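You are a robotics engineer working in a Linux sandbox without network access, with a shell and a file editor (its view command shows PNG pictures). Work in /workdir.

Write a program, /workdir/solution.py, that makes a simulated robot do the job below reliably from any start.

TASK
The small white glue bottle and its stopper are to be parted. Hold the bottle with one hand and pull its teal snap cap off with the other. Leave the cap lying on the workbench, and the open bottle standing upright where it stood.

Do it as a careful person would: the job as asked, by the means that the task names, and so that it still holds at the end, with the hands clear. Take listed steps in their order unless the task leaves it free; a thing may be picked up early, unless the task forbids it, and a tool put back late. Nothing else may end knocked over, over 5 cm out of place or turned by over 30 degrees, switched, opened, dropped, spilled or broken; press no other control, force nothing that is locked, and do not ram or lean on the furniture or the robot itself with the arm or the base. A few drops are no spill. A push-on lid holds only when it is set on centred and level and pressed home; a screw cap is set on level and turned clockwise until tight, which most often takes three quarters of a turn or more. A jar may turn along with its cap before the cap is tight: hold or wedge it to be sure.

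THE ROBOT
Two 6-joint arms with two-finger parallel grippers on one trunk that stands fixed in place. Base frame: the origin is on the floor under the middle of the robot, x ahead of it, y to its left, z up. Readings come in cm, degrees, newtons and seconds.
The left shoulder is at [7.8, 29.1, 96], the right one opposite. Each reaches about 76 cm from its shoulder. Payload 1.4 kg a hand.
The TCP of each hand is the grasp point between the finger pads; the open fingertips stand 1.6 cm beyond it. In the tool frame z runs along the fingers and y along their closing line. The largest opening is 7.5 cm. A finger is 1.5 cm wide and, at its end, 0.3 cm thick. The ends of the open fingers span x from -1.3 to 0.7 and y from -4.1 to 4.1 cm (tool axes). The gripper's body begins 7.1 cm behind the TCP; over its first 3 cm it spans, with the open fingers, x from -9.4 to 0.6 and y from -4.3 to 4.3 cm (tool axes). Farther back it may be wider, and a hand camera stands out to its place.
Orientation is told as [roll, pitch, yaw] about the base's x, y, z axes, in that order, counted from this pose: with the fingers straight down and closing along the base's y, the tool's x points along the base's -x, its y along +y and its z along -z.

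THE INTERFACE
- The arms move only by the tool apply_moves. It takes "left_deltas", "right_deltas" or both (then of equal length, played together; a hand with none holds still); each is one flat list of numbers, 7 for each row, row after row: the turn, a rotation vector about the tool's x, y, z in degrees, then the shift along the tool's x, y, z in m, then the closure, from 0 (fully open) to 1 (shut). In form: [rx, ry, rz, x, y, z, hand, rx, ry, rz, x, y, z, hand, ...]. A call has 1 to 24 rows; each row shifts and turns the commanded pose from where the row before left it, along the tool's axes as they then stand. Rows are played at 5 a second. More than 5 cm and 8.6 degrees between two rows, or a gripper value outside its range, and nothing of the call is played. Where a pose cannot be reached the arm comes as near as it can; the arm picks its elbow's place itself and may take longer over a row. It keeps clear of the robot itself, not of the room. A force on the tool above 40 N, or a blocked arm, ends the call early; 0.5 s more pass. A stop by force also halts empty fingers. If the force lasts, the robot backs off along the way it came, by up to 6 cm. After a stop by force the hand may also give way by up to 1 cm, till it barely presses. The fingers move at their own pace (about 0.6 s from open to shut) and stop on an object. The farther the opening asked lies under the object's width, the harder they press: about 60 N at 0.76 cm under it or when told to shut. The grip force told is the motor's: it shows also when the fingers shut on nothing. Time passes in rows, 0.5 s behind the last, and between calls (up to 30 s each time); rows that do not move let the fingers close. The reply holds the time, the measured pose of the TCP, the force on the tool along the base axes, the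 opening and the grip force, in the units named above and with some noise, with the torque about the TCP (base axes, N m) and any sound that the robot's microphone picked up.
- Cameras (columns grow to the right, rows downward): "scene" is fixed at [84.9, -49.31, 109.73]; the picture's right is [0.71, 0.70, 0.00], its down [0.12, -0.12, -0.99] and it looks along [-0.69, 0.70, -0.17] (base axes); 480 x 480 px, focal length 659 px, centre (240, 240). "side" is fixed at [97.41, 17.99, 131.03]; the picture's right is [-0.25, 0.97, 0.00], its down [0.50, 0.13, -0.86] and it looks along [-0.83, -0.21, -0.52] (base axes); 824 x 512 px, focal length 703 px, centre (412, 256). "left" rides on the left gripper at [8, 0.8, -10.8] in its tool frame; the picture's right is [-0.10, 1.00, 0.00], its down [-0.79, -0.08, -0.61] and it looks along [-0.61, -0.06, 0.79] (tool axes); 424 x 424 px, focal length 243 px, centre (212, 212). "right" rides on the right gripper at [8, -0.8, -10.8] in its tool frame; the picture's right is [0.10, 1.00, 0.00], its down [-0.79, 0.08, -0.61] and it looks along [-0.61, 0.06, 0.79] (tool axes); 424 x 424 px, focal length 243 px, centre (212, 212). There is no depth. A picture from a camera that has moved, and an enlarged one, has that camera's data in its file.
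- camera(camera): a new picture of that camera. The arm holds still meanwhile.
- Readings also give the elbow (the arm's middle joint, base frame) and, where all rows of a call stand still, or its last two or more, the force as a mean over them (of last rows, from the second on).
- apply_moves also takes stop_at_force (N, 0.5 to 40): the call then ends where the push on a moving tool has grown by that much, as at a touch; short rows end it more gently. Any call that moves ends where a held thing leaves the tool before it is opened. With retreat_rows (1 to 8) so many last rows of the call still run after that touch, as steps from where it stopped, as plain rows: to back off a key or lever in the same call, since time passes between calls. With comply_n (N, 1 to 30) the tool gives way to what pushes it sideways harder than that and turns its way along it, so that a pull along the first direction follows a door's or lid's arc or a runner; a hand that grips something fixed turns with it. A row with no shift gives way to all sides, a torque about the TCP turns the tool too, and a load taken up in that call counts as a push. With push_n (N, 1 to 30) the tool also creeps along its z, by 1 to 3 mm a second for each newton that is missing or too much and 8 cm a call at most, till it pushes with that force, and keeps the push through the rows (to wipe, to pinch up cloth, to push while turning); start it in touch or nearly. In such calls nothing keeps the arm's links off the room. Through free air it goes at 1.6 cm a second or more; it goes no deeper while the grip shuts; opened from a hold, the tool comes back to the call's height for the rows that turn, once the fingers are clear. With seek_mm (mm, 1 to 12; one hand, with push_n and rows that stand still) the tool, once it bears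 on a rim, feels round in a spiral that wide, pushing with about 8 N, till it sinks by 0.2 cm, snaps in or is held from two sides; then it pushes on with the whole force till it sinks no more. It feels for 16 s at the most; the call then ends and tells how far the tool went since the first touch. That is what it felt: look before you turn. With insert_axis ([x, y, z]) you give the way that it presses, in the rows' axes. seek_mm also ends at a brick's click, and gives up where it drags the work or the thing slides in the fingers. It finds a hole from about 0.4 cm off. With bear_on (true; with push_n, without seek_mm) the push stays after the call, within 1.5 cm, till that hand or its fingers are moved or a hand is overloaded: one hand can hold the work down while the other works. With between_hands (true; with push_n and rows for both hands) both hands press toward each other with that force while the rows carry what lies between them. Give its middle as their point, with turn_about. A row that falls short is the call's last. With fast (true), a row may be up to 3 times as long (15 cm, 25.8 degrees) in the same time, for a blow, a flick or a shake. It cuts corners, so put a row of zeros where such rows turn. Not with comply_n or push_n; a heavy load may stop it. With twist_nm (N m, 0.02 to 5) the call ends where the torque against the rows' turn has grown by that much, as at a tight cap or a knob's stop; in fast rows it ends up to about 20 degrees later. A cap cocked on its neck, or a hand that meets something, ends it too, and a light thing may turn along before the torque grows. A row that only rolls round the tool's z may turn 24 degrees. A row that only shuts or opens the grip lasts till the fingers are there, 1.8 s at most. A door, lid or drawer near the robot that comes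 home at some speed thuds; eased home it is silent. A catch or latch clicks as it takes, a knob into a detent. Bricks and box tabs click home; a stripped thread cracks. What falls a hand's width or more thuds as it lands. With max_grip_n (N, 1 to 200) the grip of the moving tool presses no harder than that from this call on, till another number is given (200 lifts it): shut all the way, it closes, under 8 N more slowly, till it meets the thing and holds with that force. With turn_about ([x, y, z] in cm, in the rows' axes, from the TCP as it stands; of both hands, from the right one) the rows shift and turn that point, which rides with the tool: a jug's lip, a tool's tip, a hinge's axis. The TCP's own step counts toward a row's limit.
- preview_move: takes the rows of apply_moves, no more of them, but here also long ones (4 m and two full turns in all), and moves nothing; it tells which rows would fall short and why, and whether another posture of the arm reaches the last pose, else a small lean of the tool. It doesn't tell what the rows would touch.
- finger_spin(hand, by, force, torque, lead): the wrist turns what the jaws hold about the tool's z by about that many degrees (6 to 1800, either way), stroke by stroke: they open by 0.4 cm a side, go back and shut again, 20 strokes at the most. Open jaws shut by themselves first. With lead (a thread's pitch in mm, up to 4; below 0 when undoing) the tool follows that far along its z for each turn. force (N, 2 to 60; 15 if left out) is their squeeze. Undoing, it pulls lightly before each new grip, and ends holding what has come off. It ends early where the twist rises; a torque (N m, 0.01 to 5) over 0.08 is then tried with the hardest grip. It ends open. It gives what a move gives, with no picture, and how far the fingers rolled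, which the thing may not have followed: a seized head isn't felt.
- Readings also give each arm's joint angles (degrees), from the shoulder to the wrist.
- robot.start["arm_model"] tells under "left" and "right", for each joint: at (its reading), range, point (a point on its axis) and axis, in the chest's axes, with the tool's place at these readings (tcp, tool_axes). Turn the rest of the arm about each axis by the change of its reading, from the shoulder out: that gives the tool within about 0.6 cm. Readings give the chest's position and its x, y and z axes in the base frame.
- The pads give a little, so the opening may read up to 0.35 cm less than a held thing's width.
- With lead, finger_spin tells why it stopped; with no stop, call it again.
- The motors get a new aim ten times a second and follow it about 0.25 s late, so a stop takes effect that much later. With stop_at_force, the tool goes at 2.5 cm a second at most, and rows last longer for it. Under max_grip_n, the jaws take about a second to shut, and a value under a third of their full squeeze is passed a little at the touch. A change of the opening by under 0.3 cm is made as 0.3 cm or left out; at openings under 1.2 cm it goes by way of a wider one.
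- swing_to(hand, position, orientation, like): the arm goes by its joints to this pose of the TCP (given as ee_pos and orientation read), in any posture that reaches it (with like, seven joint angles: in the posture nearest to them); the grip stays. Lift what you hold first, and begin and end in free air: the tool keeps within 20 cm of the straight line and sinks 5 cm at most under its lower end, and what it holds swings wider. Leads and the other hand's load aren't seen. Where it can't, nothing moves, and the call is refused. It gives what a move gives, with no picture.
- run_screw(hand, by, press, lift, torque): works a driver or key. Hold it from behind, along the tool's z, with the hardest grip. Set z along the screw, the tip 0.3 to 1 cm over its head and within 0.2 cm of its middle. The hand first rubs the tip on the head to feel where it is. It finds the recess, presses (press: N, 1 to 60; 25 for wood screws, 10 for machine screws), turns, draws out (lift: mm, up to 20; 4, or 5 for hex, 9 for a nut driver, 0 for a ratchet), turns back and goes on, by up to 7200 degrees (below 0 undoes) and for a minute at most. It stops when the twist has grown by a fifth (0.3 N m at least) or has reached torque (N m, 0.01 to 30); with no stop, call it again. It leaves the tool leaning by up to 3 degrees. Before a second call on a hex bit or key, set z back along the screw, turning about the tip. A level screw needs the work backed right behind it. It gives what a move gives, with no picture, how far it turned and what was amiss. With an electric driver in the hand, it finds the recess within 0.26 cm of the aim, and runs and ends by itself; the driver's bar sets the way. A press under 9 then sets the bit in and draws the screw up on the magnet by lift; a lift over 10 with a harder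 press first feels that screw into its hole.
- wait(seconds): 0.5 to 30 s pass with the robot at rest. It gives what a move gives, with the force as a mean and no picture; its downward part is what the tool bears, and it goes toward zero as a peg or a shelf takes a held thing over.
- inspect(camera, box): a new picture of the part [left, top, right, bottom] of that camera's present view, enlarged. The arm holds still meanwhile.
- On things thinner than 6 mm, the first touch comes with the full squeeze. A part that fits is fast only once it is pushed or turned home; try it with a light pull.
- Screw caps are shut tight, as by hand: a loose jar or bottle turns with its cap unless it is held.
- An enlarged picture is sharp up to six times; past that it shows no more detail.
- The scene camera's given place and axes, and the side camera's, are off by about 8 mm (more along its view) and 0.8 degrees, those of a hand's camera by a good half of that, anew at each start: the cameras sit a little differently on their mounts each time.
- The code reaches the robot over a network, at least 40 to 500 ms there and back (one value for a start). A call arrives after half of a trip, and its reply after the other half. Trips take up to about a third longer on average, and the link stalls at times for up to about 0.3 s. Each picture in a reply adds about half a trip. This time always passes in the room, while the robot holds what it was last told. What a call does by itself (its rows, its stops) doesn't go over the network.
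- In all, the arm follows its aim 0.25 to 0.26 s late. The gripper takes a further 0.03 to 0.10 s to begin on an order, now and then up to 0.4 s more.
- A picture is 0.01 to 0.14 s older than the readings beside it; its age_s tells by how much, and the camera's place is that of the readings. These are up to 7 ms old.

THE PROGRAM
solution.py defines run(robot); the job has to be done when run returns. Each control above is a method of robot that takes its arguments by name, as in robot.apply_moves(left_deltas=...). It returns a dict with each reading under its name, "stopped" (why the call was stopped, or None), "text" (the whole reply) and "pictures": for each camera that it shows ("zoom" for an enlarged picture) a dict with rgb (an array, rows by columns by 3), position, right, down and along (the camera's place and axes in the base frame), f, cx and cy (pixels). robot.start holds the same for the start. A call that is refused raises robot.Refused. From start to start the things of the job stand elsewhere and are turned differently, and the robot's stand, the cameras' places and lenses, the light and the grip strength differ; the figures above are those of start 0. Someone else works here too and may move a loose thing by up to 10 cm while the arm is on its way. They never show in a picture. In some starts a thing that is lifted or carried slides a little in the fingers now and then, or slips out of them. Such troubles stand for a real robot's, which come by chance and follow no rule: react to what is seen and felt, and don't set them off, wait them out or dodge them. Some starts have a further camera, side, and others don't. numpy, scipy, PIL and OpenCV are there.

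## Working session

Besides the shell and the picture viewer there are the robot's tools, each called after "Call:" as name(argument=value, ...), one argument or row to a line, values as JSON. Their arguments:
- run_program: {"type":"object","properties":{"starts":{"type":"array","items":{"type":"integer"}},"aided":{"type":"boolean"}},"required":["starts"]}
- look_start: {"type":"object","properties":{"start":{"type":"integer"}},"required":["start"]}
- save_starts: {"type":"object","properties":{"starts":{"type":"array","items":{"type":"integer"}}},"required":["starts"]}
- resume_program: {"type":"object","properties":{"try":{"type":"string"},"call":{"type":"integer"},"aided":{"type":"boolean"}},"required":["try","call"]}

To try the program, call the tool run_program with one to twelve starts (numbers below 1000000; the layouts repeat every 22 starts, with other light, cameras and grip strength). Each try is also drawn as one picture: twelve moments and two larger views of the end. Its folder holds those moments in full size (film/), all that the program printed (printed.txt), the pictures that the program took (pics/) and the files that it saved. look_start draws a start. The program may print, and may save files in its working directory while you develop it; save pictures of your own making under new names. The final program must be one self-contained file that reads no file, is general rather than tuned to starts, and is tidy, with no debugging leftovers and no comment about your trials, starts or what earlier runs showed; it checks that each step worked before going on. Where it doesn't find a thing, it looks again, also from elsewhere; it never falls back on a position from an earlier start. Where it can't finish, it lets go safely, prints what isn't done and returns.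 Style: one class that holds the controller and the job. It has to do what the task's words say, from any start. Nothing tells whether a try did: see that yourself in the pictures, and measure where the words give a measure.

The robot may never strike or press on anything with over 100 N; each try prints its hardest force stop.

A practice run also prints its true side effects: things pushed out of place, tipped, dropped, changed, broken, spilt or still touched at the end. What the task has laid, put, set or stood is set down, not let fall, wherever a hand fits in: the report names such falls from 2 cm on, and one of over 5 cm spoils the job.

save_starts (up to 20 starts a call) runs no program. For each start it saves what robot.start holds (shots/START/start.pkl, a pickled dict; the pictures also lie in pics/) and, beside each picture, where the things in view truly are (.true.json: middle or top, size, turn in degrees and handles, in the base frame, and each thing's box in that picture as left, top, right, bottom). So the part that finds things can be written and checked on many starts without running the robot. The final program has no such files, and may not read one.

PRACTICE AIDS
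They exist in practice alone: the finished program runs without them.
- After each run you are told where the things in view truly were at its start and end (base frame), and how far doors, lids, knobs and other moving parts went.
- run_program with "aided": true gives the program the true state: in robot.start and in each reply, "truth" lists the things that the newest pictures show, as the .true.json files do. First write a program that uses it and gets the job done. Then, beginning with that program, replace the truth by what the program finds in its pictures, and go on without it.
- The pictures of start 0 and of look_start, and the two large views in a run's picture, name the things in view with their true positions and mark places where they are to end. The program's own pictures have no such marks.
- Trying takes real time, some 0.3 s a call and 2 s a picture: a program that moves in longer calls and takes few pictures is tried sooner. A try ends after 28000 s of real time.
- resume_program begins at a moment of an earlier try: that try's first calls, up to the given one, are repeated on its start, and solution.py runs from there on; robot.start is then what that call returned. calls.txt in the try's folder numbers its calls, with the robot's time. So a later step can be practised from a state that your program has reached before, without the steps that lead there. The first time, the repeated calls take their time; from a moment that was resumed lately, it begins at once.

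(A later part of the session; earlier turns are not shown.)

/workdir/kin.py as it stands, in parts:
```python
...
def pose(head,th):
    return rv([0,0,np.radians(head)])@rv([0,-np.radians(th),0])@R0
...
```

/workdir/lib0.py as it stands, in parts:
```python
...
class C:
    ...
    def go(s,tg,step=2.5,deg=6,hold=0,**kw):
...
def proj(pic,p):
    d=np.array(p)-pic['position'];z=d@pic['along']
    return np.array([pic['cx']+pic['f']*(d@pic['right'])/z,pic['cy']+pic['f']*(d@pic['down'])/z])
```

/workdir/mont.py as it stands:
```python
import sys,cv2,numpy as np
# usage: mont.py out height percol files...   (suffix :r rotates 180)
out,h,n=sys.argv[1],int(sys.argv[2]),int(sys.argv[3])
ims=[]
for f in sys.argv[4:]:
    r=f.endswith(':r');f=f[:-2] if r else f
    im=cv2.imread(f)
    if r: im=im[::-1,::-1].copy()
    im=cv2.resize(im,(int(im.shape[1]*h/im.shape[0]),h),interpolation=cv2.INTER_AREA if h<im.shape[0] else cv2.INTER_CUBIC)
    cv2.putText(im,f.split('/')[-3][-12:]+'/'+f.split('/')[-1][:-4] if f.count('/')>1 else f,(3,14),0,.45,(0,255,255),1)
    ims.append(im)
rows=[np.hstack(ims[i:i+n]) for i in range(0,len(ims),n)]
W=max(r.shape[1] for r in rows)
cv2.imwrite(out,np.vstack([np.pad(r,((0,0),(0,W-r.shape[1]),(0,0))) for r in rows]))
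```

Call:
run_program(
  starts=[0],
)

```text
start 0: the program ran to its end; ended at 33 s after 44 calls; force stops 0; side effects: none; picture: runs/005_start0/film.png
truly, at the start (base frame, cm): instant glue bottle middle [55.8, 0.0, 82.3], turned -90.0 degrees; glue cap middle [55.8, 0.0, 86.0], turned -90.0 degrees
truly, at the end (base frame, cm): instant glue bottle middle [55.8, 0.0, 82.3], turned -90.0 degrees; glue cap middle [55.8, 0.0, 86.0], turned -90.0 degrees; small powder cup middle [86.0, 12.8, 79.6], turned -90.0 degrees; pipe lamp body middle [84.6, 25.9, 83.6], turned -114.0 degrees
29.71 -15.88 102.52] err [0.01 0.   0.  ] [0. 0. 0.] F [-0.1, -0.4, 0.1] gap 3.04 0.1 q [26.8, 9.1, 0.0, 84.2, 85.6, 90.2, 26.7] None
 right t=5.9 p [ 41.44 -12.01  93.97] err [-0.56 -0.01 -0.03] [0.28 0.28 0.5 ] F [-7.0, -3.0, -3.1] gap 3.04 0.1 q [24.4, 28.9, 0.0, 76.3, 71.7, 98.1, 68.7] None
 right t=10.1 p [ 51.97 -21.84 104.28] err [-0.03  0.16  0.28] [ 0.46 -0.03  0.33] F [-1.6, -0.6, 1.3] gap 3.04 0.1 q [30.8, 28.1, 0.0, 118.1, -87.6, 163.2, -30.0] None
 right t=14.4 p [45.96 -5.98 92.13] err [-0.04  0.02  0.13] [ 0.56 -0.16 -0.18] F [-5.9, -2.5, -0.1] gap 3.04 0.0 q [26.4, 11.7, 0.0, 125.7, -16.7, 74.8, -8.5] None
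 right t=16.2 p [49.61 -0.13 92.06] err [-0.39 -0.13  0.06] [-0.43  0.28  0.31] F [-4.7, -3.1, 0.0] gap 3.04 0.0 q [30.3, 24.3, 0.0, 122.6, -40.9, 75.6, -4.2] None
grip left t=17.4 p [ 30.11  30.16 102.03] err [0.11 0.16 0.03] [ 0.2  0.4 -0. ] F [0.6, -0.9, -0.1] gap 3.33 0.1 q [-0.2, 3.7, 0.0, 91.7, 85.0, 90.2, -0.2] None
 left t=20.9 p [41.74  8.5  96.88] err [0.23 0.01 0.38] [-0.09 -0.47  0.45] F [-0.2, 0.2, 2.9] gap 3.33 0.1 q [24.3, -5.2, 0.0, 140.2, -24.2, 71.1, -7.3] None
-45 70 6 3 every row is in reach
-45 70 6 1.5 every row is in reach
-45 70 6 0 every row is in reach
-45 70 6 -1.5 every row is in reach
-45 70 4.5 3 every row is in reach
-45 70 4.5 1.5 every row is in reach
-45 70 4.5 0 every row is in reach
-45 70 4.5 -1.5 every row is in reach
-45 70 3 3 every row is in reach
-45 70 3 1.5 every row is in reach
-45 70 3 0 every row is in reach
-45 70 3 -1.5 every row is in reach
-45 70 1.5 3 every row is in reach
-45 70 1.5 1.5 every row is in reach
-45 70 1.5 0 every row is in reach
-45 70 1.5 -1.5 every row is in reach
 left t=28.0 p [49.9  11.98 96.71] err [-0.1  -0.02  0.21] [ 0.4  -0.21  0.06] F [-9.0, -3.5, -1.5] gap 3.33 0.1 q [5.2, 35.4, 0.0, 76.9, 53.7, 21.0, -75.2] None
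-90 70 6 3 every row is in reach
-90 70 6 1.5 every row is in reach
-90 70 6 0 every row is in reach
-90 70 6 -1.5 every row is in reach
-90 70 4.5 3 every row is in reach
-90 70 4.5 1.5 every row is in reach
-90 70 4.5 0 every row is in reach
-90 70 4.5 -1.5 every row is in reach
-90 70 3 3 every row is in reach
-90 70 3 1.5 every row is in reach
-90 70 3 0 every row is in reach
-90 70 3 -1.5 every row is in reach
-90 70 1.5 3 every row is in reach
-90 70 1.5 1.5 every row is in reach
-90 70 1.5 0 every row is in reach
-90 70 1.5 -1.5 every row is in reach
{'stopped': None, 'text': 'every row is in reach', 'every row is in reach': '', 'pictures': {}}
```

```bash
cd /workdir && P=runs/005_start0/pics; ls $P/*zoom.png; python3 mont.py pics/a.png 560 3 $P/*zoom.png
```

```text
runs/005_start0/pics/005_zoom.png
runs/005_start0/pics/007_zoom.png
runs/005_start0/pics/010_zoom.png
```

View /workdir/pics/a.png

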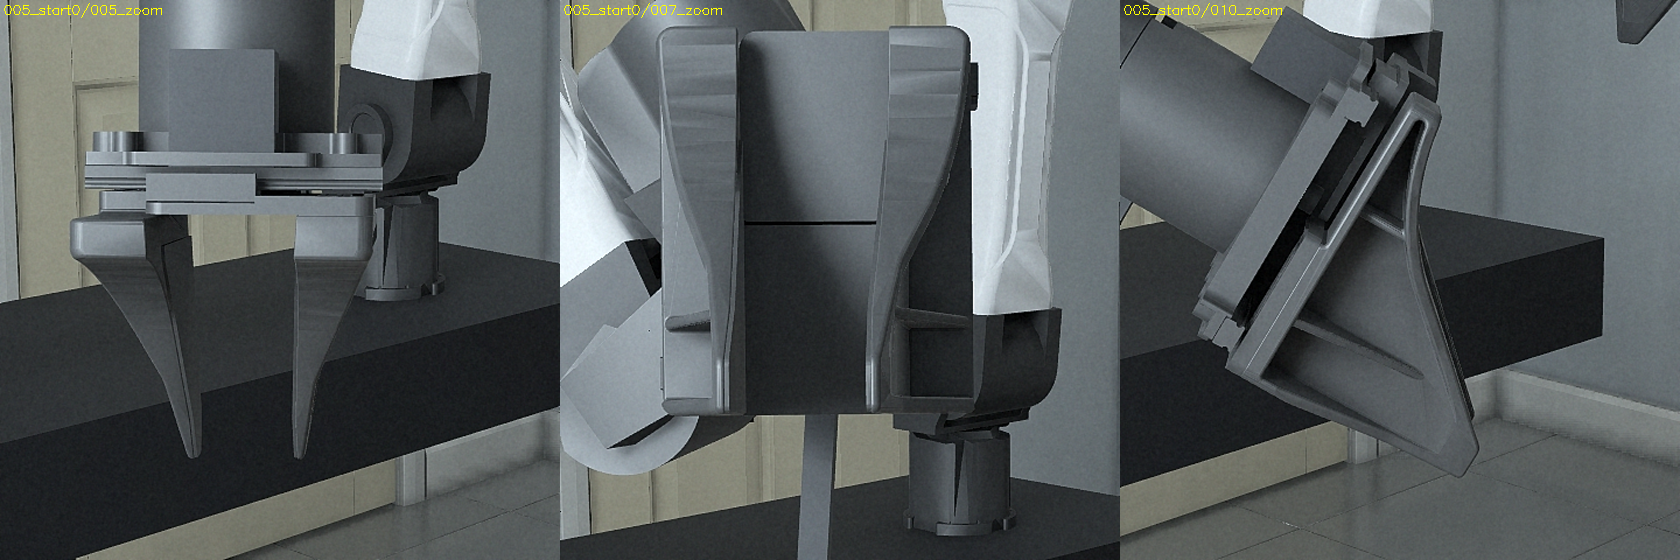

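```bash
cd /workdir && cat > clr.py <<'E'
import numpy as np
from scipy.spatial import cKDTree
from kin import *
poly=np.array([(0.6,1.45),(-0.5,1.6),(-3.1,-1.2),(-5,-3.1),(-6.5,-4),(-9.2,-4.8),(-9.2,-6.5),(1,-6.5),(1,-5)])
import cv2
def finger(step=.3):
    pts=[]
    for a,b in zip(poly,np.roll(poly,-1,0)):
        n=int(np.linalg.norm(b-a)/step)+1
        for f in np.arange(n)/n:
            x,z=a+(b-a)*f;t=np.interp(z,[-6.5,-4.7,-1,1.6],[2.1,2,.7,.3])
            for y in np.linspace(0,t,int(t/step)+2):pts.append((x,y,z))
    for x in np.arange(-9,1,step*1.5):
        for z in np.arange(-6.5,1.6,step*1.5):
            if cv2.pointPolygonTest(poly.astype(np.float32),(float(x),float(z)),False)>0:
                pts+=[(x,0,z),(x,np.interp(z,[-6.5,-4.7,-1,1.6],[2.1,2,.7,.3]),z)]
    return np.array(pts)
F=finger()
def box(x,y,z,s=.8):
    g=np.stack(np.meshgrid(*[np.linspace(a,b,int((b-a)/s)+2) for a,b in(x,y,z)]),-1).reshape(-1,3);return g
a=np.linspace(0,6.28,20)
BODY=np.vstack([box((-9.4,.6),(-4.3,4.3),(-9,-6.3)),box((-9.4,-7),(-1.6,1.6),(-11,-9)),
  [(-4.4+2.9*np.cos(t),2.9*np.sin(t),z) for t in a for z in np.arange(-19,-9,1)],box((-14,-7),(-3,3),(-20,-14),1.5)])
CAM=np.vstack([box((7.4,10.2),(-1.9,1.9),(-13.4,-10.6)),box((-1.5,8),(-.9,.9),(-12.4,-11.6))])
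def hand(gap):
    return np.vstack([F+[0,gap/2,0],(F+[0,gap/2,0])*[1,-1,1],BODY,CAM])
def place(pts,head,th,z,short):
    R=pose(head,th);h=np.array([np.cos(np.radians(head)),np.sin(np.radians(head)),0])
    return pts@R.T+[0,0,z]-h*short
if __name__=='__main__':
  HA=hand(2.8)
  for zA,sA in((2.2,.5),(3.,.5)):
    print('zA',zA,'short',sA)
    for thA in(50,60,70,80,90):
        A=place(HA,0,thA,zA,sA);T=cKDTree(A)
        cam=place(CAM,0,thA,zA,sA);low=cam[cam[:,2]<.3]
        s='thA %d cam bottom %.1f nearest low h %.1f | '%(thA,cam[:,2].min(),low[:,0].max() if len(low) else 0)
        print(s)
        for thB in(50,60,70,80,90):
            o=[]
            for d in(60,75,90,105,120,135,150,165,180):
                o.append(min(T.query(place(hand(g),d,thB,8.1,.5))[0].min() for g in(1.2,3.2)))
            print('    thB',thB,np.round(o,1))
E
python3 clr.py
```

```text
zA 2.2 short 0.5
thA 50 cam bottom 1.2 nearest low h 0.0 | 
    thB 50 [0.  0.  0.  0.  0.  0.  0.  0.  0.1]
    thB 60 [0. 0. 0. 0. 0. 0. 0. 0. 0.]
    thB 70 [0.  0.  0.  0.1 0.  0.  0.1 0.1 0.1]
    thB 80 [0.  0.  0.  0.  0.  0.  0.  0.1 0. ]
    thB 90 [0.  0.  0.  0.  0.1 0.1 0.  0.  0.1]
thA 60 cam bottom -1.3 nearest low h -14.1 | 
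    thB 50 [0.  0.  0.  0.  0.  0.1 0.  0.  0. ]
    thB 60 [0.  0.  0.  0.  0.  0.  0.  0.  0.1]
    thB 70 [0.  0.  0.1 0.  0.1 0.  0.  0.1 0.1]
    thB 80 [0.  0.  0.  0.1 0.  0.  0.  0.1 0. ]
    thB 90 [0.  0.  0.  0.1 0.  0.1 0.1 0.  0. ]
thA 70 cam bottom -3.8 nearest low h -13.0 | 
    thB 50 [0.  0.  0.1 0.1 0.  0.1 0.  0.  0.4]
    thB 60 [0.  0.  0.  0.  0.1 0.1 0.1 0.1 0.4]
    thB 70 [0.  0.  0.  0.1 0.1 0.  0.1 0.1 0.5]
    thB 80 [0.1 0.  0.  0.1 0.  0.1 0.1 0.1 0.5]
    thB 90 [0.  0.1 0.  0.  0.1 0.1 0.1 0.1 0.5]
thA 80 cam bottom -6.0 nearest low h -12.2 | 
    thB 50 [0.  0.1 0.1 0.6 0.5 0.5 0.6 0.9 1.2]
    thB 60 [0.  0.1 0.2 0.6 0.6 0.5 0.6 0.9 1.3]
    thB 70 [0.  0.1 0.1 0.6 0.6 0.6 0.6 0.9 1.3]
    thB 80 [0.  0.  0.1 0.5 0.7 0.7 0.6 0.9 1.3]
    thB 90 [0.  0.1 0.1 0.5 0.7 0.7 0.7 0.9 1.3]
thA 90 cam bottom -8.0 nearest low h -11.1 | 
    thB 50 [0.1 0.4 1.4 1.3 1.1 1.1 1.4 1.7 2. ]
    thB 60 [0.  0.4 1.3 1.3 1.3 1.2 1.3 1.6 2. ]
    thB 70 [0.  0.2 1.2 1.4 1.4 1.3 1.4 1.6 2. ]
    thB 80 [0.  0.1 0.9 1.4 1.4 1.4 1.4 1.7 2. ]
    thB 90 [0.  0.1 0.7 1.3 1.5 1.5 1.5 1.8 2.1]
zA 3.0 short 0.5
thA 50 cam bottom 2.0 nearest low h 0.0 | 
    thB 50 [0.  0.  0.  0.1 0.  0.  0.  0.  0. ]
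    thB 60 [0.  0.  0.  0.  0.1 0.  0.  0.  0. ]
    thB 70 [0.  0.  0.  0.1 0.  0.1 0.1 0.  0.1]
    thB 80 [0.  0.  0.  0.  0.  0.  0.  0.  0.1]
    thB 90 [0.  0.  0.  0.1 0.  0.  0.  0.  0.1]
thA 60 cam bottom -0.5 nearest low h -14.4 | 
    thB 50 [0. 0. 0. 0. 0. 0. 0. 0. 0.]
    thB 60 [0.1 0.1 0.  0.  0.  0.  0.  0.  0.1]
    thB 70 [0.  0.  0.  0.  0.  0.1 0.  0.  0.1]
    thB 80 [0.  0.  0.  0.1 0.  0.1 0.  0.1 0.1]
    thB 90 [0.  0.1 0.  0.1 0.1 0.  0.1 0.  0.1]
thA 70 cam bottom -3.0 nearest low h -13.0 | 
    thB 50 [0.  0.1 0.  0.1 0.1 0.1 0.  0.  0.1]
    thB 60 [0.  0.  0.  0.  0.1 0.  0.1 0.  0.1]
    thB 70 [0.  0.  0.  0.  0.  0.1 0.1 0.1 0.2]
    thB 80 [0.  0.  0.  0.  0.1 0.  0.1 0.1 0.2]
    thB 90 [0.  0.  0.  0.1 0.  0.1 0.  0.1 0.2]
thA 80 cam bottom -5.2 nearest low h -12.2 | 
    thB 50 [0.  0.  0.1 0.2 0.2 0.2 0.2 0.4 0.8]
    thB 60 [0.  0.  0.1 0.1 0.2 0.2 0.2 0.5 0.9]
    thB 70 [0.  0.  0.  0.2 0.3 0.3 0.1 0.5 0.8]
    thB 80 [0.1 0.1 0.1 0.1 0.2 0.3 0.2 0.4 0.8]
    thB 90 [0.  0.1 0.1 0.1 0.3 0.4 0.3 0.5 0.9]
thA 90 cam bottom -7.2 nearest low h -11.1 | 
    thB 50 [0.1 0.3 0.8 0.8 0.7 0.6 0.8 1.1 1.4]
    thB 60 [0.  0.1 0.8 0.8 0.8 0.7 0.8 1.1 1.4]
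    thB 70 [0.1 0.1 0.7 0.8 0.9 0.8 0.8 1.1 1.4]
    thB 80 [0.  0.1 0.4 0.8 0.9 0.9 0.9 1.1 1.4]
    thB 90 [0.1 0.1 0.2 0.8 0.9 1.  1.  1.2 1.5]
```

```bash
cd /workdir && cat > exp3.py <<'E'
def run(robot):
    c=C(robot);D=[]
    def tr(r):
        for t in r.get('truth',[]):
            if 'bottle' in t['name']: return np.array(t['centre'])-[0,0,4.3]
    st={'b':tr(robot.start)}
    def snap(cam,tag,box=None):
        r=robot.camera(camera=cam) if box is None else robot.inspect(camera=cam,box=[int(x) for x in box])
        pic=list(r['pictures'].values())[0];b=tr(r)
        if b is not None:
            if np.linalg.norm(b-st['b'])>.1: print('MOVED',tag,st['b'],b)
            st['b']=b
        D.append(dict(cam=cam,tag=tag,pic=pic,b=st['b'].copy(),truth=r.get('truth'),read={k:v for k,v in c.last.items() if k not in('pictures','text','truth')}))
        return pic
    def zoom(cam,tag,pic,pad=1.25):
        u=proj(pic,st['b']+[0,0,4.7]);s=max(40,pad*pic['f']*6/((st['b']-pic['position'])@pic['along']))+(8 if cam in('scene','side') else 14)
        H,W=pic['rgb'].shape[:2];s=min(s,W/2,H/2);u=np.clip(u,s,[W-s,H-s])
        snap(cam,tag+'z',[u[0]-s,u[1]-s,u[0]+s,u[1]+s])
    for cam in('scene','side'):
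        if cam in robot.start['pictures']: zoom(cam,'s',robot.start['pictures'][cam])
    c.go({h:(np.array([44,20*sg,100.]),pose(0,22)) for h,sg in(('left',1),('right',-1))},hold=2)
    for h in('left','right'): snap(h,'cal'); snap(h,'calz',[112,92,312,292])
    A='left' if st['b'][1]>0 else 'right';B='left' if A=='right' else 'right';sg={'left':1,'right':-1}
    def at(h,hd,th,back,z):
        d=np.array([np.cos(np.radians(hd)),np.sin(np.radians(hd)),0])
        return {h:(st['b']-d*back+[0,0,z],pose(hd,th))}
    def rad(h): return np.degrees(np.arctan2(st['b'][1]-30*sg[h],st['b'][0]-6))
    for i,(back,z) in enumerate(((16,9),(10,7),(5,6),(2,6))):
        c.go(at(A,rad(A),54,back,z),hold=2);zoom(A,f'A{i}',snap(A,f'A{i}'))
    c.go(at(A,rad(A),54,15,9));c.go(at(A,rad(A),85,15,12),hold=2);zoom(A,'A4',snap(A,'A4'))
    c.go({A:(np.array([42,25*sg[A],100.]),pose(0,22))})
    c.go(at(B,rad(B)-20*sg[B],68,14,9),hold=2);zoom(B,'B0',snap(B,'B0'))
    c.go(at(B,rad(B)-20*sg[B],68,8,9),hold=2);zoom(B,'B1',snap(B,'B1'))
    pickle.dump(D,open('data.pkl','wb'))
E
cat lib0.py exp3.py > solution.py
```

```text
(no output)
```

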